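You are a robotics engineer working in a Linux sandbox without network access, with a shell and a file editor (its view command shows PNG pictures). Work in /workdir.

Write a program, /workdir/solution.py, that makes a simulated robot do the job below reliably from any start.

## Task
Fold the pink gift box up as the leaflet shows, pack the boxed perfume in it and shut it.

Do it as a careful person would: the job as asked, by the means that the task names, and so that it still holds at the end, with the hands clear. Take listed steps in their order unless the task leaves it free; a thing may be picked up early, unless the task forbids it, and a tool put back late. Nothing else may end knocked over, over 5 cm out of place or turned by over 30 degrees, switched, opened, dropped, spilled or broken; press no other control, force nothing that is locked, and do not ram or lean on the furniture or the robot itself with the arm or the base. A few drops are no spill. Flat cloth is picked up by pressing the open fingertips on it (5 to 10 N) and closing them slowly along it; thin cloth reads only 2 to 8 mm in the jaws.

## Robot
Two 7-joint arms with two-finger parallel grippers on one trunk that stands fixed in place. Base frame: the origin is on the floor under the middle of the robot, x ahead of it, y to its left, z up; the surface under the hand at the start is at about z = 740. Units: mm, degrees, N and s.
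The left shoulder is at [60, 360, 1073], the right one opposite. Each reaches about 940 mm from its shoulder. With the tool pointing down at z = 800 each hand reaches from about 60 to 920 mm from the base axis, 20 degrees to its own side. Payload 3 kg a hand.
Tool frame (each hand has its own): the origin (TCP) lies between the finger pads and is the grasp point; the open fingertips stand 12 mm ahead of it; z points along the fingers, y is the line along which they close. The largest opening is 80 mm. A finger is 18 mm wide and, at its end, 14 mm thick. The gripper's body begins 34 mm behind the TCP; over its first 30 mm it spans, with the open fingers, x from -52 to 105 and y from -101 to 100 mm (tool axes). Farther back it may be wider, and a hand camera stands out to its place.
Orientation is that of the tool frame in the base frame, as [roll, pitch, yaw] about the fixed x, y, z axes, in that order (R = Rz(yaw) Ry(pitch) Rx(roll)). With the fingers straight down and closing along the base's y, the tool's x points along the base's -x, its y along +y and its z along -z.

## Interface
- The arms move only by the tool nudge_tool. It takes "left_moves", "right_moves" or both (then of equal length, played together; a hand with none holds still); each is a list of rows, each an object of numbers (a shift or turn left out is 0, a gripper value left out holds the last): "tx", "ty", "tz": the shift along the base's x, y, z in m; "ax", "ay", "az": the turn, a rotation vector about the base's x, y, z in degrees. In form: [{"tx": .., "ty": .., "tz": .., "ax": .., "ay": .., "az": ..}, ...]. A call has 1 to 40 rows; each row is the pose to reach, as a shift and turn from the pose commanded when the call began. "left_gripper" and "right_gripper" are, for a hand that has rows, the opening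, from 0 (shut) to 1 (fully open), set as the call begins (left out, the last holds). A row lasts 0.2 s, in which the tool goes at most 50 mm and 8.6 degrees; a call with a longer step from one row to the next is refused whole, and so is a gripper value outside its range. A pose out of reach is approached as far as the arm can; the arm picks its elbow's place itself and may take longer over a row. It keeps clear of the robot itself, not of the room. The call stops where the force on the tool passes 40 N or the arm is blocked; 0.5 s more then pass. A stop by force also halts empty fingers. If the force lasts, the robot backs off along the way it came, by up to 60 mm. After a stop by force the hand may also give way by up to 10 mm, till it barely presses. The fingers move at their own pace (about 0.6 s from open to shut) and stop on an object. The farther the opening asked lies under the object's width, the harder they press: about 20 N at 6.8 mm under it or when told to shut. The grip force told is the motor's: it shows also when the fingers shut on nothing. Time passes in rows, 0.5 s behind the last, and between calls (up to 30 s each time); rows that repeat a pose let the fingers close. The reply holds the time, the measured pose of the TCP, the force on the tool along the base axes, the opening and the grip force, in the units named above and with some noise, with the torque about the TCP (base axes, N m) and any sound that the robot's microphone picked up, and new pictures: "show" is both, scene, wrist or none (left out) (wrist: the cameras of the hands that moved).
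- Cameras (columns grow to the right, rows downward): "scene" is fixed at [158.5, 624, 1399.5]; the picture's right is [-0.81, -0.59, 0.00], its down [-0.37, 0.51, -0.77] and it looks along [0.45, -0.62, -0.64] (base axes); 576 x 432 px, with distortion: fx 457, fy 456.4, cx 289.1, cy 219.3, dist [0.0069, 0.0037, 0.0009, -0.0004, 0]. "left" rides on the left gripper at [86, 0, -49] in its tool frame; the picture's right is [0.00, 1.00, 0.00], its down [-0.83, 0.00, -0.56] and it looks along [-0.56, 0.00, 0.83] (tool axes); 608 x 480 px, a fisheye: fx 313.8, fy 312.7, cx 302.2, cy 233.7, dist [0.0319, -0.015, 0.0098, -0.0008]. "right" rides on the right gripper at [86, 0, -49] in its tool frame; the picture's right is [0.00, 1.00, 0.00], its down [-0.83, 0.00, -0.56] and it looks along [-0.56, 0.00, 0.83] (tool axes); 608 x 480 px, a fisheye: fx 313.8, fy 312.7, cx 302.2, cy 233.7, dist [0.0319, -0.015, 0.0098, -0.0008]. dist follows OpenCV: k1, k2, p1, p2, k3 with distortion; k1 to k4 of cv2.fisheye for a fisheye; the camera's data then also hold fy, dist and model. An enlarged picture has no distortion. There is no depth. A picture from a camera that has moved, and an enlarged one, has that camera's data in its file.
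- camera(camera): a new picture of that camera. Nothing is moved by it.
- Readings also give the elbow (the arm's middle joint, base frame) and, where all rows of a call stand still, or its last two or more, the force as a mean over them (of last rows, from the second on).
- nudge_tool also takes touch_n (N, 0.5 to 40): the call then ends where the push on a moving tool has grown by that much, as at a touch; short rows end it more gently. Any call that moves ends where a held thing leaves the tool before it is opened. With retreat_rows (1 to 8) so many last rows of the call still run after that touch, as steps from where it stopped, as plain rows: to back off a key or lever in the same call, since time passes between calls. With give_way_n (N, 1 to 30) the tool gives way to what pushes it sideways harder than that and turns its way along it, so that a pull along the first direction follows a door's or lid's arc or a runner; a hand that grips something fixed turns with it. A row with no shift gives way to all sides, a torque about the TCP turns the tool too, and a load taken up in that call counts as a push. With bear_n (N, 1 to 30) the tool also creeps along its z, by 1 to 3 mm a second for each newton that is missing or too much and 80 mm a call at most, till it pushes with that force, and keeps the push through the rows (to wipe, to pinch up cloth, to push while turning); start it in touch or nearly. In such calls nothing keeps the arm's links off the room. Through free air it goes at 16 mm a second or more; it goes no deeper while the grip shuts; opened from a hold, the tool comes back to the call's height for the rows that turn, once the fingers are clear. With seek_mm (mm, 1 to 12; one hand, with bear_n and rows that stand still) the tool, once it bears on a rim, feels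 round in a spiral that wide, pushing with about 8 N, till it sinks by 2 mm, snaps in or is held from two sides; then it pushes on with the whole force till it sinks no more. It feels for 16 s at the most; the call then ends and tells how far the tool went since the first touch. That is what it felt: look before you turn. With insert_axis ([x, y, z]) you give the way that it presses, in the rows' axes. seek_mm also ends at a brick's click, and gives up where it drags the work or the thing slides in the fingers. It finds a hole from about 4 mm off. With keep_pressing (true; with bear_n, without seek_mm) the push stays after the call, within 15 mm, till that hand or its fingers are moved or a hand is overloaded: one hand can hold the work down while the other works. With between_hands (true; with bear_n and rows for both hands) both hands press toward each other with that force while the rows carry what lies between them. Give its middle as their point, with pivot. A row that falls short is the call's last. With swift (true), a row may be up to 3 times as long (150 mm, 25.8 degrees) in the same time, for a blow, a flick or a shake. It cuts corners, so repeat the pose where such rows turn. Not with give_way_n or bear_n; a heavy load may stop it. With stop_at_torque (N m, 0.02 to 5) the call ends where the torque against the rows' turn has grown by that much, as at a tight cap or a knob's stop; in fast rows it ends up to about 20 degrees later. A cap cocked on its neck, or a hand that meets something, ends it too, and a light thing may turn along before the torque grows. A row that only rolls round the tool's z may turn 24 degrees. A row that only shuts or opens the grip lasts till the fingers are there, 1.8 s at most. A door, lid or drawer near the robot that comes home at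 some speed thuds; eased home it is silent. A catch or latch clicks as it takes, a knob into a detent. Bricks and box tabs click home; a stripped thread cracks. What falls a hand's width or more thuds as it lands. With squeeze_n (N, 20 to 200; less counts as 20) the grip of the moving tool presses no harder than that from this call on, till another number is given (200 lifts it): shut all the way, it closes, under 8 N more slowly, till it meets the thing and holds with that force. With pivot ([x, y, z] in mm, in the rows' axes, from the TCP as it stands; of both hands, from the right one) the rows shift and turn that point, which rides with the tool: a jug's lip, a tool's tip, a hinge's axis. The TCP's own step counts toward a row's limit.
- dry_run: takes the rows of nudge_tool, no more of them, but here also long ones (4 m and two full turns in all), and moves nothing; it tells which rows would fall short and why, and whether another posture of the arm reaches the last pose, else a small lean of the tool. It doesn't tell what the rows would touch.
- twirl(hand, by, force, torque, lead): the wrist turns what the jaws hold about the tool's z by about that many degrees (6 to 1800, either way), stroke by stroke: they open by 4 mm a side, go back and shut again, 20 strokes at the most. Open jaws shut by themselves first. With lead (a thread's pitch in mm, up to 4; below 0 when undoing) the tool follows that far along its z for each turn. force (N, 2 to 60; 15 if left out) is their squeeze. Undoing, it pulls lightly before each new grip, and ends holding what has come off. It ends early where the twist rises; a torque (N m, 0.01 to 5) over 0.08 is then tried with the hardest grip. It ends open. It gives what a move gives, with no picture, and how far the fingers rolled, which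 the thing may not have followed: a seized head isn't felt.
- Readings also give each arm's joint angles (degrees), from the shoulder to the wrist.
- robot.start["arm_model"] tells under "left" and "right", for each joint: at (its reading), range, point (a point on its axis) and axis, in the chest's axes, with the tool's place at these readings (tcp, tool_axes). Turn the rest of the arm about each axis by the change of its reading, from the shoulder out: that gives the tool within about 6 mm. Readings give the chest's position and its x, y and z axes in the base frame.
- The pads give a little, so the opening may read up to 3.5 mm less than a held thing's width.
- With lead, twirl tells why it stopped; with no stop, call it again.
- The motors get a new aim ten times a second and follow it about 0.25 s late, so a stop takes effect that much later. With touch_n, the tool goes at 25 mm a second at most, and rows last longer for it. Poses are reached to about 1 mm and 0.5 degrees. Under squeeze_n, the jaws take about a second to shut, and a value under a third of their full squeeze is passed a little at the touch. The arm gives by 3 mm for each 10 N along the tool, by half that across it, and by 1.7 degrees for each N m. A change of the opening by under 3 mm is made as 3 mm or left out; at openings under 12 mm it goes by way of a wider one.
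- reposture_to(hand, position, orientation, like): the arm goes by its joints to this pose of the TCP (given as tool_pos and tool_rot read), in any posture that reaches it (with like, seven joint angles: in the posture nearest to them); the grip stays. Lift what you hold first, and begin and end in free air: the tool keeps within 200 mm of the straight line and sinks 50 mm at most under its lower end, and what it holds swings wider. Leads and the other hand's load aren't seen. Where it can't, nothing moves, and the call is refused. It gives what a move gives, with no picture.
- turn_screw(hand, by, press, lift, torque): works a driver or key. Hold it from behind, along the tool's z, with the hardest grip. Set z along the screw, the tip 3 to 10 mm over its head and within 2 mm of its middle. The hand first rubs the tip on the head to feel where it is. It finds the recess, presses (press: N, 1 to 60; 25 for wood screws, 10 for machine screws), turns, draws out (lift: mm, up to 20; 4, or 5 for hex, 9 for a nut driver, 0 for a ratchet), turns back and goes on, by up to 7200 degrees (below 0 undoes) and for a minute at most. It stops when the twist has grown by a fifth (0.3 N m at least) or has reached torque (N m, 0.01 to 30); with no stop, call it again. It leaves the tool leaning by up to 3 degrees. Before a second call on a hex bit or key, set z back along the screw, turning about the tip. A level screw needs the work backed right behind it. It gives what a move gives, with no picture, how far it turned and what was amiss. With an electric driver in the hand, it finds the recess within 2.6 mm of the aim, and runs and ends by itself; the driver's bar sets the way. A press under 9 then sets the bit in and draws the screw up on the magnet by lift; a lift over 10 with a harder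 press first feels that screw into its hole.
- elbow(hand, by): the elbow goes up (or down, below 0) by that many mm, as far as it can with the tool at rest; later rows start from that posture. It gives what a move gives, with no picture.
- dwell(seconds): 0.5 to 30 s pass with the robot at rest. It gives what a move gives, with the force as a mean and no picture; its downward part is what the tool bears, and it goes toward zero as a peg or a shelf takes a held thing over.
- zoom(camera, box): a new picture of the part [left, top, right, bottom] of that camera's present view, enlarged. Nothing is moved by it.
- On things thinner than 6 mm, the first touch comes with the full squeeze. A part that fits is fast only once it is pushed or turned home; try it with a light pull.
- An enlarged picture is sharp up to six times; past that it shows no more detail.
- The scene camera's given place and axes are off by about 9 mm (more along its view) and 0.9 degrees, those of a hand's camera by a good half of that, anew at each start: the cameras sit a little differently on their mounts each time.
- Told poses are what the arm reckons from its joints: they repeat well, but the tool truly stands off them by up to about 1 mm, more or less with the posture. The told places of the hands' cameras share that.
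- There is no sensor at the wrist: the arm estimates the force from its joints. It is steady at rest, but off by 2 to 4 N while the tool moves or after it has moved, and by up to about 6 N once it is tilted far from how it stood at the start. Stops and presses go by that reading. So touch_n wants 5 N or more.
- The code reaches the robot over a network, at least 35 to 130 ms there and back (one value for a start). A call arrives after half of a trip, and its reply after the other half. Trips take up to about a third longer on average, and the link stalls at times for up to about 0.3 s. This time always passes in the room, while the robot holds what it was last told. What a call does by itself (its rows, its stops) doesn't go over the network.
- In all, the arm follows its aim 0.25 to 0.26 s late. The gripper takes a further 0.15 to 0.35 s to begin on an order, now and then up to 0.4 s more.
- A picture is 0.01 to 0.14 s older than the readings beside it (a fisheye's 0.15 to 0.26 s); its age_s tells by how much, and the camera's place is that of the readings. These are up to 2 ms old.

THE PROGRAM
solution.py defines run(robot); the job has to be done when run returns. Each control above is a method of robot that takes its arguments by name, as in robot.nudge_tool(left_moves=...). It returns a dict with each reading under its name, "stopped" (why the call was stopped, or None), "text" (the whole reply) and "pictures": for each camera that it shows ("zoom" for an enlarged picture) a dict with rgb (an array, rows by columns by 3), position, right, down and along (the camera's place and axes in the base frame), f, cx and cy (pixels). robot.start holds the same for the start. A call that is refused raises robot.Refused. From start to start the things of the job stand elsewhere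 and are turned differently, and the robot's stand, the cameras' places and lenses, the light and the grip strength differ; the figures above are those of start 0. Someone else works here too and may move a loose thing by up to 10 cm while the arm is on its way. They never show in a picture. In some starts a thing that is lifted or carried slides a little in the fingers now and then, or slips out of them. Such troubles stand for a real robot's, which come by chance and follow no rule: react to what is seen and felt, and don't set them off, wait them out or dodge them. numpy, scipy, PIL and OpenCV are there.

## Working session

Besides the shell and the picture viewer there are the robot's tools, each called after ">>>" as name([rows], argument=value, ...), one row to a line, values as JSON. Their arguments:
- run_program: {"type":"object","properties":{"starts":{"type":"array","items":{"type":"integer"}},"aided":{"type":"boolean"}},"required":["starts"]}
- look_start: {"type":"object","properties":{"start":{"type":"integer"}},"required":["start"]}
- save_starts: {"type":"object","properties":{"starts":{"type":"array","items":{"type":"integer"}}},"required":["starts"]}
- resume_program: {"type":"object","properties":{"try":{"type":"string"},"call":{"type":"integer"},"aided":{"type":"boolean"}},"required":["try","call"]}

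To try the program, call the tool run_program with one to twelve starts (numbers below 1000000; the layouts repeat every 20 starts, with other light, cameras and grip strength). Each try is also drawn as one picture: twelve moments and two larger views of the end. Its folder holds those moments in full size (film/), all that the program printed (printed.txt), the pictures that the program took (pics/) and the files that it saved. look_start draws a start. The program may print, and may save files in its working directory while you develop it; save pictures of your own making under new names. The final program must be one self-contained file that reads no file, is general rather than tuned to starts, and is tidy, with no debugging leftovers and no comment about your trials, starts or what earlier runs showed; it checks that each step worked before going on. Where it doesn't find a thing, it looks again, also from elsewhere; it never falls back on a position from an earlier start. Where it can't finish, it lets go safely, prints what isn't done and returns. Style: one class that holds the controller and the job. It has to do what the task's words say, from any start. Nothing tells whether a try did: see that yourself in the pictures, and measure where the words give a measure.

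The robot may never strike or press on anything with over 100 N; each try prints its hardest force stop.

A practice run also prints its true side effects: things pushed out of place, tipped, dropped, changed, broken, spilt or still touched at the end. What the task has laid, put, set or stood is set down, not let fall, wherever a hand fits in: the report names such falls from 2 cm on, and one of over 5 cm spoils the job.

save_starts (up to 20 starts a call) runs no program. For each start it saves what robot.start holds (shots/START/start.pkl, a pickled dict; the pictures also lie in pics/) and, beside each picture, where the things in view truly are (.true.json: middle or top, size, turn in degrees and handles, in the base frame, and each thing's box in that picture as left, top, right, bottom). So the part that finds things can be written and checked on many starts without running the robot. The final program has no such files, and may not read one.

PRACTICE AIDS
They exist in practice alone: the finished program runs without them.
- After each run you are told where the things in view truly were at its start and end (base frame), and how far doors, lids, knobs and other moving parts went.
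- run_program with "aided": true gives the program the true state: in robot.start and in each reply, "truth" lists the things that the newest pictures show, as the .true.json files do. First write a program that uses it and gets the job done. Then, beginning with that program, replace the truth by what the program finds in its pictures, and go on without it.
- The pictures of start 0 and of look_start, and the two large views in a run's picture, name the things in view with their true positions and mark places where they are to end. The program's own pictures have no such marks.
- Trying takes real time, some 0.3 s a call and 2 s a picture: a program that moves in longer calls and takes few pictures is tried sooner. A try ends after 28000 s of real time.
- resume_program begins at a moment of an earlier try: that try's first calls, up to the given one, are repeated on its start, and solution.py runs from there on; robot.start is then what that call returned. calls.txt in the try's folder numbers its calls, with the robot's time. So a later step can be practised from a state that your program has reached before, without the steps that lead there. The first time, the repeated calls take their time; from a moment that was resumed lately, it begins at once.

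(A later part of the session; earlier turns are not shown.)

```bash
cd /workdir && cat src/c_move.py src/z_tail.py; cat dbg.py src/dbg.py 2>/dev/null
```

```text
    # ------------------------------------------------------------------ moving the arms

    def measured(self, side):
        angles = self.reading[f'{SIDES[side]}_tool_rot']
        return (np.array(self.reading[f'{SIDES[side]}_tool_pos'], float),
                Rotation.from_euler('xyz', angles, degrees=True).as_matrix())

    def opening(self, side):
        return self.reading[f'{SIDES[side]}_opening']

    def wait(self, seconds):
        self.note(self.robot.dwell(seconds=seconds))

    def go(self, side, path, opening=None, **options):
        self.move({side: path}, {} if opening is None else {side: opening}, **options)

    def fly(self, side, path, opening=None, **options):
        """A move that ends in free air."""
        self.go(side, path, opening, free=True, **options)

    def grip(self, side, opening, rows=4, **options):
        self.go(side, [self.aim[side]] * rows, opening, **options)

    def move(self, paths, openings=None, step=40, turn_step=8, free=False, check=True, carrying=False, **options):
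        """Takes the hands through their poses together."""
        rows = self.subdivide(paths, step, turn_step)
        while rows:
            batch, rows = rows[:BATCH], rows[BATCH:]
            stopped = self.send(batch, openings or {}, options)
            if stopped and (carrying or 'left the tool' not in stopped):
                raise InterruptedError(stopped)
            if stopped:
                # Card that springs off a finger is reported as a lost load; the path goes on from there.
                rest = batch[min(int(re.search(r'\d+', stopped).group()), len(batch) - 1):] + rows
                rows = self.subdivide({side: [row[side] for row in rest] for side in paths}, step, turn_step)
        for side in paths:
            short = np.linalg.norm(self.measured(side)[0] - self.aim[side][0]) > 16
            if free or short:
                self.aim[side] = self.measured(side)
            if check and short:
                raise InterruptedError(f'the {SIDES[side]} hand fell short')

    def send(self, rows, openings, options):
        """Plays rows of poses in one call and returns why it was stopped, if it was."""
        arguments = {f'{SIDES[side]}_gripper': float(opening) / 80 for side, opening in openings.items()}
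        for side in rows[0]:
            position, axes = self.aim[side]
            arguments[f'{SIDES[side]}_moves'] = [
                dict(zip(('tx', 'ty', 'tz', 'ax', 'ay', 'az'),
                         np.r_[(row[side][0] - position) / 1000, turn_between(axes, row[side][1])].tolist()))
                for row in rows]
        self.note(self.robot.nudge_tool(**arguments, **options))
        self.aim.update(rows[-1])
        if self.reading['stopped'] or 'bear_n' in options:
            for side in rows[0]:
                position, axes = self.measured(side)
                push = np.array(self.reading[f'{SIDES[side]}_wrist_force'])
                self.aim[side] = position - GIVE * (push + push @ axes[:, 2] * axes[:, 2]) / 2, axes
        return self.reading['stopped']

    def note(self, reading):
        self.reading = reading
        self.clicks += str(reading.get('heard')).count('click')

    def subdivide(self, paths, step, turn_step):
        rows, last = [], {side: self.aim[side] for side in paths}
        for index in range(max(map(len, paths.values()))):
            goal = {side: path[min(index, len(path) - 1)] for side, path in paths.items()}
            ways = {side: (goal[side][0] - last[side][0], turn_between(last[side][1], goal[side][1])) for side in paths}
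            count = int(max(max(np.linalg.norm(shift) / step, np.linalg.norm(spin) / turn_step)
                            for shift, spin in ways.values()) - 1e-6) + 1
            rows += [{side: (last[side][0] + shift * part, turn(spin * part) @ last[side][1])
                      for side, (shift, spin) in ways.items()} for part in np.arange(1, count + 1) / count]
            last = goal
        return rows

    def stand_by(self, *sides, swivel=50, level=False, out=200):
        """Takes free hands to their side of the box, from where their cameras overlook it."""
        def pose(side):
            return (self.at([side * 240, 0, 200], self.level(side), place=place) if level else
                    self.at([side * out, -20, 220], hand(-90 + 65 * side), place=place))

        def is_there(side):
            position, axes = self.aim[side] = self.measured(side)
            return (np.linalg.norm(position - pose(side)[0]) < 15
                    and np.linalg.norm(turn_between(axes, pose(side)[1])) < 8)

        place = np.clip(self.place, (430, 0, SQUARE - 12), (640, 140, SQUARE + 12))
        paths = {side: [pose(side)] * 2 for side in sides if not is_there(side) and level == self.is_level(side)}
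        if paths:
            self.move(paths, dict.fromkeys(paths, 80), free=True)
        for side in sides:
            now = self.arm(side, self.reading[f'{SIDES[side]}_joint angles'])[3]
            if level != self.is_level(side) or not level and abs(now - swivel) > 20:
                clear = self.at([side * 250, -20, 290], hand(), place=place)[0]
                self.fly(side, [(clear, self.aim[side][1])])
                self.swing(side, (clear, pose(side)[1]), 25 if level else swivel)
                self.fly(side, [pose(side)] * 2, 80)

    def shoulder(self, side):
        return np.add(self.robot.start['chest position'], self.robot.start['arm_model'][SIDES[side]]['point'][1])[:2]

    def is_level(self, side):
        return self.aim[side][1][2, 2] > -0.35

    def swing(self, side, pose, swivel):
        """Goes to a pose by the joints, in the roomiest posture whose elbow is swung out that far."""
        low, high = np.transpose(self.robot.start['arm_model'][SIDES[side]]['range'])

        def room(joints):
            miss = np.linalg.norm(self.arm(side, joints)[0] - pose[0])
            return min(*(joints - low), *(high - joints), joints[5] - 5) - miss

        guesses = [[-10, 20 + swivel / 2, 10 + swivel, 125, roll, 60, 0] for roll in (-90, 0, 80)]
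        joints = max((self.solve_arm(side, guess, pose, swivel) for guess in guesses), key=room)
        self.reading = self.robot.reposture_to(
            hand=SIDES[side], position=pose[0].tolist(), like=joints.tolist(),
            orientation=Rotation.from_matrix(pose[1]).as_euler('xyz', degrees=True).tolist())
        self.aim[side] = self.measured(side)
        if self.reading['stopped']:
            raise InterruptedError(self.reading['stopped'])

    def arm(self, side, joints):
        """The tool's position and axes, its Jacobian and the elbow's outward swivel at these joint angles."""
        model = self.robot.start['arm_model'][SIDES[side]]
        axes, shift, points, hinges = np.eye(3), np.array(self.robot.start['chest position']), [], []
        spins = turn(unit(model['axis']) * np.subtract(joints, model['at'])[:, None])
        for point, hinge, spin in zip(np.array(model['point']), unit(model['axis']), spins):
            points.append(axes @ point + shift)
            hinges.append(axes @ hinge)
            axes, shift = axes @ spin, shift + axes @ (point - spin @ point)
        position = axes @ model['tcp'] + shift
        jacobian = np.vstack([np.cross(hinges, position - points).T / 300, np.transpose(hinges)])
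        reach, elbow = unit(points[5] - points[1]), points[3] - points[1]
        across = unit(np.cross(reach, [0, 0, 1]))
        swivel = np.degrees(np.arctan2(side * elbow @ across, elbow @ np.cross(across, reach)))
        return position, axes @ np.transpose(model['tool_axes']), jacobian, swivel

    def solve_arm(self, side, guess, pose, swivel):
        joints = np.array(guess, float)
        for _ in range(30):
            position, axes, jacobian, now = self.arm(side, joints)
            error = np.r_[np.degrees((pose[0] - position) / 300), turn_between(axes, pose[1]), swivel - now]
            if np.linalg.norm(error) < 0.1:
                break
            jacobian = np.vstack([jacobian, [self.arm(side, joints + nudge)[3] - now for nudge in np.eye(7)]])
            change = jacobian.T @ np.linalg.solve(jacobian @ jacobian.T + 1e-4 * np.eye(7), error)
            joints += change * min(1, 17 / np.abs(change).max())
            if joints[5] < 0:
                joints[4:] = joints[4] + 180, -joints[5], joints[6] + 180
        joints[[4, 6]] = (joints[[4, 6]] + [180, 225]) % 360 - [180, 225]
        return joints


def run(robot):
    GiftBoxPacker(robot).run()

import pickle, sys, inspect
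SHORT={'front wall':'F','back wall':'B','lid':'LID','tuck flap':'TUCK','left front ear':'lfe','right front ear':'rfe','left back ear':'lbe','right back ear':'rbe','left outer wall':'lo','right outer wall':'ro','left wall top':'lt','right wall top':'rt','left inner wall':'li','right inner wall':'ri','left lid wing':'lw','right lid wing':'rw'}
def fm(v,n=0): return ','.join(f'{x+0:.{n}f}' for x in v)
def trueplace(now):
    M={'pink gift box':('centre',(0,0)),'front wall':('pivot',(0.15,-54)),'back wall':('pivot',(-0.1,54)),'left outer wall':('pivot',(-88.3,-0.3)),'right outer wall':('pivot',(88.25,0.05)),'inside':('top',(-0.1,3.9))}
    t=now.get('pink gift box',{}).get('tilt',0) or 0
    a=[(p[0],-54+(p[1]+54)*cos(t)) for n,(k,p) in M.items() if n in now];b=[now[n][k][:2] for n,(k,p) in M.items() if n in now]
    for n,p,par in (('left wall top',(-146.2,-0.5),'left outer wall'),('right wall top',(146.3,0.2),'right outer wall'),('lid',(-0.3,111.9),'back wall')):
        if n in now and par in now and t<2: p0=np.array(M[par][1]);a.append(p0+(np.array(p)-p0)*cos(now[par]['now']));b.append(now[n]['pivot'][:2])
    if len(a)<3: return None
    a=np.array(a);b=np.array(b);a0=a-a.mean(0);b0=b-b.mean(0)
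    y=np.degrees(np.arctan2((a0[:,0]*b0[:,1]-a0[:,1]*b0[:,0]).sum(),(a0*b0).sum()))
    return np.r_[b.mean(0)-turn([0,0,y])[:2,:2]@a.mean(0),y]
class Spy:
    """logs every call"""
    def __init__(s,robot): s.r=robot;s.start=robot.start;s.Refused=robot.Refused;s.n=0;s.T={};s.now={};s.f=open('log.txt','w');s.note(robot.start)
    def note(s,r):
        s.now={t['name'].replace('pink gift box ',''):t for t in r.get('truth') or []};s.T.update(s.now)
    def say(s,*a): print(*a,file=s.f,flush=True)
    def __getattr__(s,name):
        def call(**k):
            st=[f for f in inspect.stack(0)[1:8] if f.function not in('move','send','go','fly','grip','wait','call','picture','<listcomp>','<genexpr>','bear')]
            tag=f'{st[0].function}:{st[0].lineno}';s.n+=1
            if hasattr(s.r,'tag'): s.r.tag=(tag,'fly' in [f.function for f in inspect.stack(0)[1:5]] or st[0].function in('stand_by','swing'))
            r=getattr(s.r,name)(**k);s.note(r);c=s.c
            if name=='camera' or st[0].function=='pictures': return r
            o=f'[{s.n}] {tag} t={r["clock"]:.0f}'
            for h in SIDES.values():
                if h+'_moves' in k or k.get('hand')==h or name=='dwell' or (LEFT if h=='left' else RIGHT) in c.holds:
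                    B=c.box_axes().T;o+=f' {h[0].upper()}'
                    if h+'_moves' in k or name!='nudge_tool': o+=f" p={fm(B@(np.array(r[h+'_tool_pos'])-[*c.place[:2],740]))} o={r[h+'_opening']:.1f}"
                    o+=f" F={fm(B@r[h+'_wrist_force'])}"
            if name=='reposture_to': o+=f" q={fm(r[k['hand']+'_joint angles'])} asked={fm(k['like'])}"
            if 'bear_n' in k: o+=f" bear={k['bear_n']}"
            if r['stopped']: o+=' STOP '+r['stopped'].replace('the force on the tool passed its limit','').split('(the read')[0][:170]
            if name=='elbow': o+=f" by={k['by']:.0f} q={fm(r[k['hand']+'_joint angles'])}"
            if 'short' in r['text'] or 'reach' in r['text'].split('clock')[0]: o+=' TEXT '+r['text'].split('clock')[0][:300]
            if r.get('heard'): o+=f" HEARD {r['heard']}"
            o+=' | '+' '.join(f'{v}={s.now[n]["now"]:.0f}' for n,v in SHORT.items() if n in s.now and abs(s.now[n]['now'])>2.5 and abs(s.now[n]['now']-90)>1.5)
            p=trueplace(s.now)
            if p is not None: o+=f' | d={fm(np.r_[c.box_axes()[:2,:2].T@(p-c.place)[:2],p[2]-c.place[2]])}'+(f" tilt={s.now['pink gift box']['tilt']}" if s.now.get('pink gift box',{}).get('tilt') else '')
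            s.say(o);return r
        return call
class Dev(GiftBoxPacker):
    STOP=None
    def __init__(s,robot):
        spy=Spy(robot);spy.c=s;super().__init__(spy);s.rec=[];s.shots=[];s.seen={};s.q=[]
    def attempt(s,step,again):
        name=getattr(step,'func',step).__name__+str(getattr(step,'args',''))
        if s.STOP and name.startswith(s.STOP): raise SystemExit
        s.stepname=name;s.robot.say('##',name,again);ok=super().attempt(step,again)
        s.robot.say('   q',*[f"{h[0]} {fm(s.reading[h+'_joint angles'])} sw={s.arm(sd,s.reading[h+'_joint angles'])[3]:.0f}" for sd,h in SIDES.items()],'place',fm(s.place))
        if not ok: print('FAILED',name,again,'call',s.robot.n);s.robot.say('## FAILED')
        return ok
    def pictures(s,sides):
        s.wait(0.5);out=[]
        for side in sides:
            reading={k:v for k,v in s.reading.items() if k not in('pictures','truth','text')}
            r=s.robot.camera(camera=SIDES[side]);s.seen.update(s.robot.now);s.shots.append(dict(n=s.robot.n,side=side,reading=reading))
            out.append(s.prepare(r['pictures'][SIDES[side]],side) if r.get('pictures') else None)
        return out
    def record(s,kind,**k):
        s.rec.append(dict(kind=kind,step=s.stepname,shots=s.shots,truth=s.seen,holds=dict(s.holds),after=s.prior(),q=s.q,**k));seen=s.seen;s.shots=[];s.seen={};q=s.q;s.q=[]
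        pickle.dump(s.rec,open('looks.pkl','wb'))
        o=f'   {kind}#{len(s.rec)-1} q={fm(q,2)}';p=trueplace(seen)
        if kind!='perfume':
            o+=f' place={fm(s.place,1)} '+' '.join(f'{SHORT[n]}={s.angles[n]:.0f}'+(f'/{seen[n]["now"]:.0f}' if n in seen else '') for n in SHORT if n in k.get('bent',()) or n in seen and abs(s.angles[n]-seen[n]['now'])>7)
            if p is not None: o+=f' err={fm(np.r_[s.box_axes()[:2,:2].T@(s.place-p)[:2],s.place[2]-p[2]],1)}'
        if kind!='look' and s.perfume is not None:
            o+=f' perfume={fm(s.perfume)}';t=seen.get('boxed perfume')
            if t: o+=f" true={fm(t['centre'])},{t['yaw']},{t.get('tilt')}"
            if s.holds.get(RIGHT)=='perfume': o+=f' underside={fm(s.underside)}'
        if kind=='survey' and s.bench is not None: o+=f' bench={fm(s.bench)} work={fm(s.work_place)} parking={fm(s.parking)} mounts {fm(s.mounts[-1],1)} {fm(s.mounts[1],1)}'
        s.robot.say(o)
    def prior(s): return dict(place=s.place.copy(),angles=dict(s.angles),loose=set(s.loose),perfume=None if s.perfume is None else s.perfume.copy(),mounts={k:v.copy() for k,v in s.mounts.items()})
    def recorded(s,kind,f,*a,**k):
        prior=s.prior();bent=dict(s.bent)
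        try: return f(*a,**k)
        finally: s.record(kind,prior=prior,bent=bent,resting=s.resting)
    def match_box(s,*a): r=super().match_box(*a);s.q.append(r[1]);return r
    def match_perfume(s,*a): n=len(s.q);r=super().match_perfume(*a);s.q[n:]=[r[1]];return r
    def fit_perfume(s,*a): r=super().fit_perfume(*a);s.q.append(r[1]);return r
    def fit(s,*a,**k):
        r=super().fit(*a,**k)
        if k: s.q.append(r[1])
        return r
    def survey(s): return s.recorded('survey',super().survey)
    def look(s,*a,**k): return s.recorded('look',super().look,*a,**k)
    def look_for_perfume(s): return s.recorded('perfume',super().look_for_perfume)
    def look_in_hand(s): return s.recorded('perfume',super().look_in_hand)
def run(robot):
    try: Dev(robot).run()
    except SystemExit: pass
```

```bash
cd /workdir && cat src/d_see.py
```

```text
    # ------------------------------------------------------------------ looking

    def survey(self):
        """Looks at the table from several sides, learns how the cameras sit and chooses where to work."""
        def views(x, y, out, z, twist, lean=0):
            self.move({side: [(np.array([x, y - side * out, TABLE_Z + z]),
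                               turn([0, 0, SQUARE]) @ hand(-90 + side * twist, lean, 90))] * 2 for side in SIDES},
                      dict.fromkeys(SIDES, 80), free=True)
            return self.pictures(SIDES)

        pictures = views(*next(self.viewpoints), 200, 330, 5, lean=15)
        for side in SIDES:
            self.swing(side, self.aim[side], 45)
        flat = np.zeros(len(PANELS))
        spreads = np.r_[30, 30, 10, flat]
        self.mounts = {side: np.zeros(6) for side in SIDES}
        values = self.search_box(pictures, np.r_[WORK_PLACE, SQUARE, flat], 280, np.arange(-180, 180, 10))
        values = self.fit(pictures, self.blank, values, spreads, (16, 10))[0]
        x, y = np.clip(values[:2] + [30, 0], (450, 30), (580, 200))
        pictures += views(x, y, 200, 220, 85) + views(x - 20, y, 150, 150, 15)
        values, share = self.fit(pictures, self.blank, values, spreads, (20, 14, 8, 5, 3, 3), calibrate=True)
        self.perfume, perfume_share = self.match_perfume(pictures, (520, -100), 340)
        if share < 0.42 or perfume_share < 0.3:
            return False
        self.place = values[:3]
        self.choose_places(pictures, values)
        return True

    def choose_places(self, pictures, values):
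        """Maps the bare table, and picks where to crease the blank, to fold the box and to set the perfume aside."""
        def roomy(footprint, wish, leeway):
            spots = self.grid(*leeway, 5)[:, :2] + wish
            spots = spots[spots[:, 0] > NEAREST]
            crowding = (30 - taken.query(spots[:, None] + footprint[:, :2], distance_upper_bound=30)[0]).clip(0)
            return spots[np.argmin(np.sum(crowding ** 2, axis=1) / 10 + abs(spots - wish) @ [1, 3])]

        cells = self.grid(480, 560, 5) + [600, -20, TABLE_Z]
        bare = np.max([self.sample(cv2.blur(picture['wood'], (5, 5)), self.project(picture, cells))
                       for picture in pictures], axis=0) > 0.7
        own = cKDTree(np.vstack([self.face_points(values), self.edge_points(self.carton, self.perfume)])[:, :2])
        taken = cKDTree(cells[~bare & (own.query(cells[:, :2])[0] > 28), :2])
        self.bench = roomy(self.face_points(np.r_[18, 0, SQUARE, values[3:]]), WORK_PLACE, (120, 40))
        self.work_place = roomy(self.grid(120, 200, 20) + [75, 0, 0], (WORK_PLACE[0], self.bench[1]), (100, 0))
        self.parking = roomy(self.grid(60, 40, 20), self.work_place - [0, 370], (150, 10))

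    def pictures(self, sides):
        self.wait(0.5)
        return [self.prepare(self.robot.camera(camera=SIDES[side])['pictures'][SIDES[side]], side) for side in sides]

    def look(self, sides, resting='floor'):
        """Brings the box's place and angles up to date. The panel `resting` lies on the table."""
        pictures = self.pictures(sides)
        self.resting = resting
        self.loose |= set(self.bent)
        guess = np.r_[self.place, list({**self.angles, **self.bent}.values())]
        matches = [self.match_box(pictures, guess)]
        if matches[0][1] < (0.25 if self.holds else 0.5):
            matches.append(self.match_box(pictures, self.search_box(pictures, guess, 130, np.arange(-40, 41, 5))))
        values, share = max(matches, key=lambda match: match[1])
        if share < 0.18:
            raise InterruptedError('the box is not in sight')
        shift = np.linalg.norm((values[:3] - self.place) * [1, 1, 2])
        self.angles, self.bent = dict(zip(PANELS, values[3:])), {}
        if shift > 8 or not all(map(self.is_level, sides)):     # a level camera judges distance poorly
            self.place = values[:3]
        if shift > 16 and self.holds:
            raise InterruptedError('the box has slipped')

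    def look_again(self):
        free = [side for side in SIDES if side not in self.holds]
        for side in free:
            self.stand_by(side, level=self.is_level(side))
        self.look(free)

    def look_for_perfume(self):
        """Looks from where the right hand is, and then from other sides, as its glossy top may glare."""
        for view in (None, (-110, -290, -90), (0, -470, 0), (0, -130, -25), (120, -330, 30)):
            if view:
                x, y = self.work_place + view[:2]
                pose = np.array([max(x, 400), y, TABLE_Z + 240]), turn([0, 0, SQUARE]) @ hand(view[2])
                self.fly(RIGHT, [self.above(self.aim[RIGHT], 240), pose], 80)
            values, share = self.match_perfume(self.pictures([RIGHT]), self.perfume, 400 if view else 150)
            if share > 0.36:
                self.perfume = values
                return
        raise InterruptedError('the perfume is not in sight')

    def look_in_hand(self):
        """Sees how the perfume lies between the fingers."""
        pictures = self.pictures([RIGHT])
        if self.opening(RIGHT) < 26:
            raise InterruptedError('the perfume has slipped out')
        position, axes = self.measured(RIGHT)
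        x, y, z = position + axes @ self.underside
        pitch, roll, height = POSTURES[int(self.opening(RIGHT) < 38)]
        guess = [x, y, np.degrees(np.arctan2(axes[1, 0], axes[0, 0])), pitch, roll, z - TABLE_Z + height]
        values, share = self.fit_perfume(pictures, guess, (10, 10, 3, 10, 0, 10), (45, 30, 22, 15, 9, 6, 4, 3))
        if share > 0.36:
            self.perfume = values
            self.underside = ([*values[:2], self.edge_points(self.carton, values)[:, 2].min()] - position) @ axes
```

```bash
cd /workdir && cat src/e_fit.py
```

```text
    # ------------------------------------------------------------------ pictures

    @staticmethod
    def prepare(picture, side):
        """Adds maps of the colours that matter, with the colour cast taken out by the table's wood."""
        smooth = cv2.GaussianBlur(picture['rgb'].astype(np.float32), (0, 0), 0.8) + 8
        red, blue = (np.log(smooth[..., index] / smooth[..., 1]) for index in (0, 2))
        table = (blue < -0.17) & (red > 0.03) & (red < 0.33)
        cast = [np.median(red[table]) - 0.18, 0, np.median(blue[table]) + 0.28] if table.mean() > 0.03 else [0, 0, 0]
        smooth, red, blue = smooth / np.exp(cast), red - cast[0], blue - cast[2]
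        pink = np.clip((red + 0.65 * blue - 0.11) / 0.12, 0, 1) * (blue > -0.22) * (blue < 0.17)
        wood = (blue < -0.17) & (blue > -0.42) & (abs(red + 0.65 * blue) < 0.09)
        green = np.clip(-20 * red, 0, 1) * (blue < 0.15) * (smooth[..., 1] > 16)
        unprinted = partial(cv2.morphologyEx, op=cv2.MORPH_CLOSE, kernel=np.ones((7, 7)))
        return dict(picture, side=side, tones=np.log(np.moveaxis(smooth, 2, 0)), wood=wood * 1.0,
                    pink=pink - wood, pink_shade=smooth @ [0.78, -1.41, 0.63],
                    green=unprinted(green - wood - pink), green_shade=unprinted(smooth @ [-1, 0.6, 0.4]))

    @staticmethod
    def sample(image, pixels):
        return map_coordinates(image, [pixels[..., 1], pixels[..., 0]], order=1)

    def camera(self, picture, mount=None):
        """The camera's place and axes, corrected for how it sits on its mount."""
        mount = self.mounts[picture['side']] if mount is None else mount
        axes = np.transpose([picture['right'], picture['down'], picture['along']])
        return picture['position'] + axes @ mount[:3], axes @ turn(mount[3:])

    def project(self, picture, points, mount=None):
        eye, axes = self.camera(picture, mount)
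        x, y, z = np.moveaxis((points - eye) @ axes, -1, 0)
        off_axis = np.arctan2(np.hypot(x, y), z).clip(0, 1.6)
        scale = off_axis * np.polyval([*picture['dist'][::-1], 1], off_axis ** 2) / (np.hypot(x, y) + 1e-9)
        return np.stack([picture['cx'] + picture['f'] * scale * x, picture['cy'] + picture['fy'] * scale * y], -1)

    def find_edges(self, picture, colour, pixels, normals, reach):
        """How far along each normal the colour ends, and how clearly (0 to 1)."""
        steps = np.arange(-reach - 3, reach + 3.1, 0.5)
        lines = pixels[:, None] + steps[:, None] * normals[:, None]
        shade = self.sample(picture[f'{colour}_shade'], lines)
        inside = self.sample(picture[colour], lines)[:, :-12] > (0.5 if colour == 'pink' else -np.inf)
        fall = (shade[:, 3:-9] - shade[:, 9:-3]).clip(0)
        best = np.argmax(fall * inside * np.exp(-0.5 * (steps[6:-6] / reach) ** 2), axis=1).clip(1, fall.shape[1] - 2)
        index = np.arange(len(best))
        before, peak, after = (fall[index, best + shift] for shift in (-1, 0, 1))
        offsets = steps[best + 6] + ((after - before) / (4 * (2 * peak - before - after).clip(1e-3))).clip(-0.5, 0.5)
        share = peak / np.maximum(abs(shade[index, best]), abs(shade[index, best + 12])).clip(12)
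        return offsets, np.clip((share - 0.22) / 0.2, 0, 1) * inside[index, best] * (peak >= np.maximum(before, after))

    # ------------------------------------------------------------------ matching shapes to pictures

    @staticmethod
    def make_shape(colour, outlines, thickness, is_coloured, poses):
        """Convex slabs, given by their bounding planes and by points along their edges."""
        planes, edges = [], []
        for part, outline in enumerate(outlines):
            corners = np.c_[outline, np.zeros(len(outline))]
            planes += [(0, 0, way, thickness / 2, part, True) for way in (-1, 1)]
            for start, end in zip(corners, np.roll(corners, -1, axis=0)):
                normal, half = np.cross(unit(end - start), [0, 0, 1]), np.array([0, 0, thickness / 2])
                planes.append((*normal, normal @ start, part, is_coloured(part, start, end)))
                for first, last in ((start + half, end + half), (start - half, end - half),
                                    (start - half, start + half)):
                    count = int(np.linalg.norm(last - first) / 6)
                    edges += [(*(first + (last - first) * (step + 0.5) / count), *unit(last - first), part)
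                              for step in range(count)]
        planes, edges = np.array(planes), np.array(edges)
        return SimpleNamespace(colour=colour, poses=poses, normals=planes[:, :3], levels=planes[:, 3],
                               plane_parts=planes[:, 4].astype(int), coloured=np.r_[planes[:, 5], 0],
                               points=edges[:, :3], tangents=edges[:, 3:6], parts=edges[:, 6].astype(int))

    @staticmethod
    def is_crease(part, start, end):
        name = list(PANELS)[part]
        return any(abs(np.cross([start, end] - np.r_[point, 0], [*axis, 0])).max() < 0.1
                   for child, (parent, point, axis, _) in PANELS.items() if parent and name in (child, parent))

    def panel_poses(self, values):
        """Each panel's turn and shift from the flat blank into the base frame, from the box's place and angles."""
        frames = self.panel_frames(dict(zip(PANELS, values[3:])))
        axes, shifts = (np.array([frames[name][item] for name in PANELS]) for item in (0, 1))
        spin = turn([0, 0, values[2]]) @ frames[self.resting][0].T
        return spin @ axes, (shifts - frames[self.resting][1]) @ spin.T + [*values[:2], TABLE_Z + CARD / 2]

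    @staticmethod
    def carton_poses(values):
        axes = Rotation.from_euler('ZYX', values[2:5], degrees=True).as_matrix()
        return axes[None], np.array([[*values[:2], TABLE_Z + values[5]]])

    @staticmethod
    def edge_points(shape, values, chosen=slice(None)):
        axes, shifts = (item[shape.parts[chosen]] for item in shape.poses(values))
        return np.einsum('nij,nj->ni', axes, shape.points[chosen]) + shifts

    def face_points(self, values):
        return np.array([axes @ point + shift
                         for (*_, outline), axes, shift in zip(PANELS.values(), *self.panel_poses(values))
                         for point in self.grid(200, 260, 20)
                         if cv2.pointPolygonTest(np.float32(outline), point[:2], False) > 0])

    def trace(self, picture, shape, values):
        """The edge points in sight: their numbers, pixels and normals, and at which the colour ends that way."""
        def first_hits(targets):
            slopes = normals @ (targets - eye).T + 1e-9
            ranges = gaps[:, None] / slopes
            entries = np.where(slopes < 0, ranges, 0)
            near = np.maximum.reduceat(entries, firsts)
            near[near > np.minimum.reduceat(np.where(slopes > 0, ranges, np.inf), firsts)] = np.inf
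            nearest = near.min(axis=0)
            return np.where(nearest < np.inf, np.argmax(entries == nearest, axis=0), -1)

        eye = self.camera(picture)[0]
        axes, shifts = shape.poses(values)
        firsts = np.flatnonzero(np.diff(shape.plane_parts, prepend=-1))
        normals = np.einsum('nij,nj->ni', axes[shape.plane_parts], shape.normals)
        gaps = shape.levels + np.sum(normals * (shifts[shape.plane_parts] - eye), axis=1)
        points = self.edge_points(shape, values)
        pixel_size = np.linalg.norm(points - eye, axis=1, keepdims=True) / picture['f']
        across = unit(np.cross(points - eye, np.einsum('nij,nj->ni', axes[shape.parts], shape.tangents))) * pixel_size
        close = np.array([first_hits(points + way * across) for way in (-0.01, 0.01)])
        pixels = self.project(picture, points)
        framed = np.all((pixels > 8) & (pixels < np.subtract(picture['wood'].shape[::-1], 9)), axis=1)
        chosen = np.flatnonzero((close[0] != close[1]) & framed)
        wide = np.array([first_hits(points[chosen] + way * across[chosen]) for way in (-2, 2)])
        colours = shape.coloured[wide]
        ending = (colours[0] != colours[1]) & np.all(colours == shape.coloured[close[:, chosen]], axis=0)
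        shown = ending | colours.all(axis=0) & (np.sum(normals[wide[0]] * normals[wide[1]], axis=1) < 0.7)
        ways = np.where(colours[0, :, None], across[chosen], -across[chosen])
        outward_normals = unit(self.project(picture, points[chosen] + ways) - pixels[chosen])
        return chosen[shown], pixels[chosen][shown], outward_normals[shown], ending[shown]

    def fit(self, pictures, shape, guess, spreads, reaches, calibrate=False):
        """Draws a shape's edges on to those in the pictures. Returns its values and the share of edges found."""
        def pixels_at(picture, tried, chosen):
            mount = tried[-12:].reshape(2, 6)[int(picture['side'] == RIGHT)]
            return self.project(picture, self.edge_points(shape, tried[:-12], chosen), mount)

        values = np.r_[guess, self.mounts[LEFT], self.mounts[RIGHT]]
        likely = np.r_[guess, np.zeros(12)]
        spreads = np.r_[spreads, np.tile(MOUNT_SPREADS, 2) * calibrate]
        free = np.flatnonzero(spreads)
        for reach in reaches:
            rows = []
            for picture in pictures:
                *traced, ending = self.trace(picture, shape, values[:-12])
                chosen, pixels, normals = (item[ending] for item in traced)
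                slopes = [np.sum((pixels_at(picture, values + nudge, chosen) - pixels) * normals, axis=1) / 0.01
                          for nudge in 0.01 * np.eye(len(values))[free]]
                rows.append(np.column_stack([*self.find_edges(picture, shape.colour, pixels, normals, reach), *slopes]))
            offsets, clarity, *slopes = np.vstack(rows).T
            slopes, change = np.array(slopes), np.zeros(len(free))
            for tolerance in np.linspace(reach, reach / 2, 6):
                weights = clarity / (1 + ((offsets - change @ slopes) / tolerance) ** 2) ** 2 / (1.5 + reach / 3) ** 2
                change = np.linalg.solve(weights * slopes @ slopes.T + np.diag(spreads[free] ** -2),
                                         weights * slopes @ offsets + (likely - values)[free] / spreads[free] ** 2)
            values[free] += change
            self.mounts = dict(zip(SIDES, values[-12:].reshape(2, 6)))
        return values[:-12].copy(), np.sum(clarity * (abs(offsets - change @ slopes) < 1.5)) / max(len(offsets), 25)

    def likeness(self, pictures, values, gap):
        """Scores a pose of the box by the pink that it covers and by the edges that the pictures show or lack."""
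        total = 0.0
        for picture in pictures:
            corners = np.int32(8 * self.project(picture, self.edge_points(self.blank, values)))
            covered = np.zeros(picture['pink'].shape, np.uint8)
            for part in range(len(PANELS)):
                cv2.fillConvexPoly(covered, cv2.convexHull(corners[self.blank.parts == part]), 1, shift=3)
            total += picture['pink'][covered > 0].sum() / 60
            _, pixels, normals, ending = self.trace(picture, self.blank, values)
            beside = np.array([pixels - gap * normals, pixels + gap * normals])
            inside, outside = self.sample(picture['pink'], beside)
            contrast = np.linalg.norm([np.subtract(*self.sample(tone, beside)) for tone in picture['tones']], axis=0)
            edge = np.clip(contrast / (0.2 + gap / 50), 0, 1)
            total += np.sum(np.where(ending, inside * np.where(inside > 0, edge - 0.5, 0.7),
                                     np.minimum(inside, outside).clip(0) * (edge - 0.4) * (gap < 4) / 2))
        return total

    def search(self, pictures, colour, points, middle, reach, turns, weights=1):
        """The place (x, y, yaw) within reach of `middle` where most of a body's points show its colour."""
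        shifts = self.grid(reach, reach, 2.5 + reach / 20)[:, None] + [*middle[:2], 0]
        bodies = (points @ turn([0, 0, yaw]).T + shifts for yaw in turns)
        scores = np.array([sum(self.sample(picture[colour], self.project(picture, body)) * weights
                               for picture in pictures).sum(axis=1) for body in bodies])
        best_turn, best_shift = np.unravel_index(scores.argmax(), scores.shape)
        return np.array([*shifts[best_shift, 0, :2], turns[best_turn]])

    def search_box(self, pictures, values, reach, turns):
        points = self.face_points(np.r_[0, 0, 0, values[3:]])
        return np.r_[self.search(pictures, 'pink', points, values, reach, values[2] + turns), values[3:]]

    def match_box(self, pictures, values):
        """Fits the box's place and angles, trying every way that a crease just bent may have come to rest."""
        for gap, reaches in ((7, (14, 9, 6)), (2.5, (5, 3, 3))):
            for name, expected in self.bent.items():
                angles = dict(zip(PANELS, values[3:]))
                tries = [(np.r_[values[:3], list({**angles, **fold}.values())], abs(fold[name] - expected) / 20)
                         for fold in self.folds(name, 0.6 * gap)]
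                values = max(tries, key=lambda tried: self.likeness(pictures, tried[0], gap) - tried[1])[0]
            spreads = np.r_[15, 15, 6, 4 * np.isin(list(PANELS), list(self.loose))]
            values, share = self.fit(pictures, self.blank, values, spreads, reaches)
        return values, share

    @staticmethod
    def folds(name, step):
        """The ways a crease may stand. A side wall may be straight, rolled and sprung back, or locked."""
        if 'outer' not in name:
            most, least = 105 if 'wing' in name else 92, -94 if name == 'lid' else -4
            return [{name: angle} for angle in np.arange(most, least, -step)]
        names = name, name.replace('outer wall', 'wall top'), name.replace('outer', 'inner')
        shapes = [(angle, *rest) for angle in np.arange(0, 80, step) for rest in ((0, 0), (40, 63))] + [(90, 90, 90)]
        return [dict(zip(names, shape)) for shape in shapes]

    def match_perfume(self, pictures, middle, reach):
        """The perfume's best fitting pose within reach of a point, and the share of its edges that are found."""
        points = self.grid(72, 36, 9) + [0, 0, TABLE_Z + PERFUME[2]]
        weights = np.where(np.all(abs(points[:, :2]) < np.divide(PERFUME[:2], 2), axis=1), 1, -0.3)
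        spot = self.search(pictures, 'green', points[::2], middle, reach, np.arange(0, 180, 15.0), weights[::2])
        x, y, yaw = self.search(pictures, 'green', points, spot, 18, spot[2] + np.arange(-15, 16, 3), weights)
        fits = [self.fit_perfume(pictures, [x + along * cos(yaw), y + along * sin(yaw), yaw, *posture],
                                 (20, 20, 15, 1, 0, 2), (14, 9, 6, 4, 3))
                for posture in POSTURES for along in range(-24, 25, 8)]
        return max(fits, key=lambda fit: fit[1] - 0.25 * sin(fit[0][4]))

    def fit_perfume(self, pictures, guess, spreads, reaches):
        values, share = self.fit(pictures, self.carton, guess, spreads, reaches)
        (axes,), (middle,) = self.carton_poses(values)
        body = self.grid(45, 12, 6) @ axes.T + middle
        green = max(self.sample(picture['green'], self.project(picture, body)).mean() for picture in pictures)
        return values, share * np.interp(green, [-0.5, 0, 0.3], [0, 0.75, 1])

    @staticmethod
    def grid(x, y, step):
        return np.mgrid[-x:x + 0.1:step, -y:y + 0.1:step, :1].reshape(3, -1).T
```

```bash
cd /workdir && sed -n 178,362p src/b_job.py
```

```text
        self.go(side, [push(40, 41, 13, 0), push(20, 41, 14, 0), push(20, 41, 27, 10)]
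                + [push(angle, 40, 27, angle - 10) for angle in (35, 50, 65)])
        self.go(side, [push(angle, np.interp(angle, [65, 100], [40, 36]), np.interp(angle, [90, 110], [27, 30]),
                            min(angle - 10, 90)) for angle in np.linspace(75, 150, 8)])
        self.wait(4)
        self.go(side, [push(angle, 37, 30, 90) for angle in np.linspace(150, 90, 5)] + [push(90, 37, 30, 90, 9)])
        self.go(side, [self.shifted(side, y=-20, z=45), self.shifted(side, y=-30, z=75),
                       self.at([side * 130, -80, 130], hand(-90 + 30 * side))])
        self.stand_by(side)
        self.look([side])
        return self.angles[ear] > 68

    def fold_front_ear(self, side):
        def push(angle, along, z, gap=0):
            point = self.ear_face(side, 'front', angle, along, z) - [0, gap, 0]
            touch = (-EDGE, -side * (20 + np.interp(angle, [75, 105], [BACK, 0])), TIP)
            return self.at(point, hand(outward(side), 25, outward(side)), touch)

        ear = f'{SIDES[side]} front ear'
        self.hold_panel(-side)
        self.stand_by(side)
        self.bent = {ear: 83}
        self.fly(side, [push(-8, 41, z, 10) for z in (90, 30, 13)], 40)
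        self.go(side, [push(angle, 41, 13) for angle in (-5, 10, 25, 40, 55, 70, 80)])
        self.wait(1)
        self.go(side, [push(55, 41, 13), push(35, 41, 14)] + [push(angle, 41, 31) for angle in (35, 50, 65, 80)]
                + [push(angle, np.interp(angle, [80, 110], [41, 34]), 31) for angle in np.linspace(90, 152, 7)])
        self.wait(4)
        self.go(side, [push(angle, 36, 31) for angle in np.linspace(152, 70, 6)] + [push(70, 36, 85)])
        self.stand_by(side)
        self.look([side])
        return self.angles[ear] > 68

    def raise_back_wall(self, side):
        """Bends a back wall that has sagged forward again, by the top of the lid."""
        def behind(y, z):
            return self.at([30 * side, y, z], hand(), (EDGE, 0, TIP))

        _, y, z = self.on_panel('tuck flap', [0, 268, -CARD / 2])
        self.bent = {'back wall': 81}
        self.fly(side, [self.at([side * 190, 110, 260], hand()), behind(y + 25, 250), behind(y + 25, z - 18)], 0)
        self.go(side, [behind(min(y, 100), 190), behind(50, 195), behind(30, 195)])
        self.wait(2)
        self.go(side, [behind(115, 195), behind(115, 255), self.at([side * 190, 90, 260], hand())])
        self.stand_by(side)
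        self.look([side])

    def fold_side_wall(self, side):
        outer, top, inner, *ears = (f'{SIDES[side]} {name}' for name in
                                    ('outer wall', 'wall top', 'inner wall', 'front ear', 'back ear'))
        if self.angles['back wall'] < 76:
            (self.hold_panel if side == RIGHT else self.hold_rim)(-side)
            self.raise_back_wall(side)
        self.hold_wall(-side)
        self.stand_by(side)
        self.bent = {'back wall': 88, outer: 90}
        if self.angles[inner] < 30:
            self.raise_side_wall(side)
            self.roll_side_wall(side)
        else:
            self.right_side_wall(side, 95 - self.angles[outer])
        self.lock_side_wall(side)
        self.stand_by(side, out=100)
        self.look([side])
        locked = self.angles[inner] > 75 or self.clicks > 0 and self.angles[outer] > 70
        if locked:
            self.fix(outer, top, inner, *ears)
        return locked

    def raise_side_wall(self, side):
        """The hand on the front wall tips the box, so that a finger gets under the flat side wall."""
        def push(swing, tilt=0, lean=30, depth=11, along=121.5):
            u, z = 2 * WALL_X + along * cos(swing), CARD / 2 + along * sin(swing)
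            u, z = u * cos(tilt) - z * sin(tilt) - WALL_X, u * sin(tilt) + z * cos(tilt)
            point = [side * (u - depth * sin(lean)), -28 if lean else -15, z - depth * cos(lean)]
            return self.at(point, hand(-90, lean, outward(side)), (0, side * BACK, TIP))

        def tipped(tilt):
            return self.tipped_out(-side, self.wall_grasp(-side), tilt)

        ready = push(-5, 14, along=145)
        self.fly(side, [self.above(ready, 120)], 0)
        self.move({-side: [tipped(tilt) for tilt in (3, 7, 11, 14, 14)], side: [self.aim[side], ready]})
        self.go(side, [push(-5, 14, along=123), push(2, 14, along=123)])
        self.move({-side: [tipped(tilt) for tilt in (11, 8, 5, 2, 0, 0)],
                   side: [push(9, 11), push(16, 8), push(23, 5), push(31, 2), push(36)]})
        self.bear(-side, 15)
        self.go(side, [push(44), push(52, 0, 30, 12), push(60, 0, 30, 13)]
                + [push(swing, 0, lean, 14) for swing, lean in ((68, 24), (76, 17), (84, 9), (92, 2), (98, 0))])
        self.wait(2)

    def roll_side_wall(self, side):
        """Bends the inner wall in over the ears with the back of a finger."""
        def push(u, z, opening=48):
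            return self.at([side * u, 0, z], hand(), (0, side * (opening / 2 + BACK), TIP))

        self.go(side, [push(100, 109, 0), push(130, 104, 0)], step=12)
        self.go(side, [self.aim[side]] * 3 + [push(89, 105)], 48)
        self.go(side, [push(WALL_X + 1.5 * cos(angle) - along * sin(angle), RIM + along * cos(angle) + 1.5 * sin(angle))
                       for angle, along in zip(range(15, 91, 15), (47, 48, 49, 50, 51, 51))])
        self.wait(2)
        self.go(side, [push(37.3, 50)])

    def right_side_wall(self, side, tilt):
        """Takes up again a side wall that has been rolled and has sprung back."""
        def over(z, angle):
            return self.tipped_out(side, self.astride(side, 48, z), angle)

        self.fly(side, [self.above(over(85, tilt), 130), over(85, tilt)], 48)
        self.go(side, [over(50, angle) for angle in np.linspace(tilt, 0, 7)], step=12)

    def lock_side_wall(self, side):
        """The jaws bring the inner wall's tabs over their slots and the palm presses them home."""
        def press(opening, force):
            with suppress(InterruptedError):
                self.go(side, [self.astride(side, 10, 21)] * 2)
                self.grip(side, opening, squeeze_n=20)
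                self.go(side, [self.astride(side, 10, z) for z in (18, 16)])
                self.go(side, [self.aim[side]] * 10, bear_n=force)
                self.wait(0.5)

        self.go(side, [self.astride(side, 40, z) for z in (50, 50, 50, 50, 40, 30, 21)], 40)
        self.clicks = 0
        for opening in (32, 24, 17):
            self.go(side, [self.astride(side, opening, 21)] * 3, opening)
        for opening, force in ((10, 24), (9, 24), (11, 24), (8, 26), (10, 28), (9, 28), (8, 28)):
            if not self.clicks:
                press(opening, force)
        press(13, 22)
        self.go(side, [self.astride(side, 10, 21)] * 3, 24)
        self.fly(side, [self.shifted(side, z=75), self.shifted(side, x=side * 60, y=-20, z=130)], check=False)

    def fold_wing(self, side):
        """A level finger sweeps the wing round; the jaws then squeeze it flat on the upright lid."""
        def push(angle, along, gap=0):
            point = [side * (77 + along * cos(angle) + 1.5 * sin(angle)),
                     lid_y + gap - along * sin(angle) + 1.5 * cos(angle), 118]
            return self.at(point, self.level(side), (EDGE, -side * (20 + np.interp(angle, [75, 105], [BACK, 0])), TIP))

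        def astride(opening, u=50):
            return self.at([side * u, lid_y + 2.5 - opening / 2, 118], self.level(side), (EDGE, 0, TIP))

        wing = f'{SIDES[side]} lid wing'
        if self.holds.get(-side) != 'wall':
            self.hold_rim(-side)
        self.stand_by(side, level=True)
        lid_y = self.on_panel('lid', [0, 170, 0])[1]
        self.bent = {wing: 94}
        self.fly(side, [push(0, 90, 12), push(0, 42, 10)], 40)
        self.go(side, [push(angle, np.interp(angle, [75, 105], [42, 33])) for angle in np.linspace(-8, 130, 22)])
        for opening in (27, 11):
            self.go(side, [astride(opening)] * 3, opening)
        self.wait(4)
        self.go(side, [astride(27), astride(40), astride(40), astride(40), astride(40, 75), astride(40, 125)], 40)
        self.stand_by(side, level=True)
        self.look([side])
        return self.angles[wing] > 82

    def fold_flap(self):
        """Holds the flap upright and carries it back, so that the lid swings open under it."""
        def pinch(back, lean=0, along=30):
            point = [0, FLOOR_Y + LID * sin(back) - along * sin(lean), RIM + LID * cos(back) + along * cos(lean)]
            return self.at(point, hand(0, lean, -90))

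        self.hold_rim(LEFT)
        self.stand_by(RIGHT, swivel=30)
        self.fly(RIGHT, [self.at([200, 20, 270], hand(0))])
        start = 90 - self.angles['back wall'] - self.angles['lid']
        lean = np.clip(self.angles['tuck flap'] - start, -10, 33)
        self.bent = {'lid': -55, 'tuck flap': 73}
        self.fly(RIGHT, [self.above(pinch(start, lean, 90), 265), pinch(start, lean, 90), pinch(start, lean)], 40)
        self.grip(RIGHT, 0, squeeze_n=40)
        self.go(RIGHT, [pinch(*point) for point in np.linspace((start, lean), (94, 33), 13)])
        self.wait(5)
        self.go(RIGHT, [pinch(82, 30), pinch(70, 27), pinch(58, 25)])
        self.grip(RIGHT, 36)
        self.go(RIGHT, [self.shifted(RIGHT, y=-15, z=75)])
        self.stand_by(RIGHT)
        self.look([RIGHT])
        return self.angles['tuck flap'] > 40 and self.angles['lid'] < -35

    def pack_perfume(self):
        """The perfume travels just over the table and rises only beside the box."""
        def carry(*points):
            self.carry([self.at(point, hand(0), (0, 0, 0)) for point in points])
```

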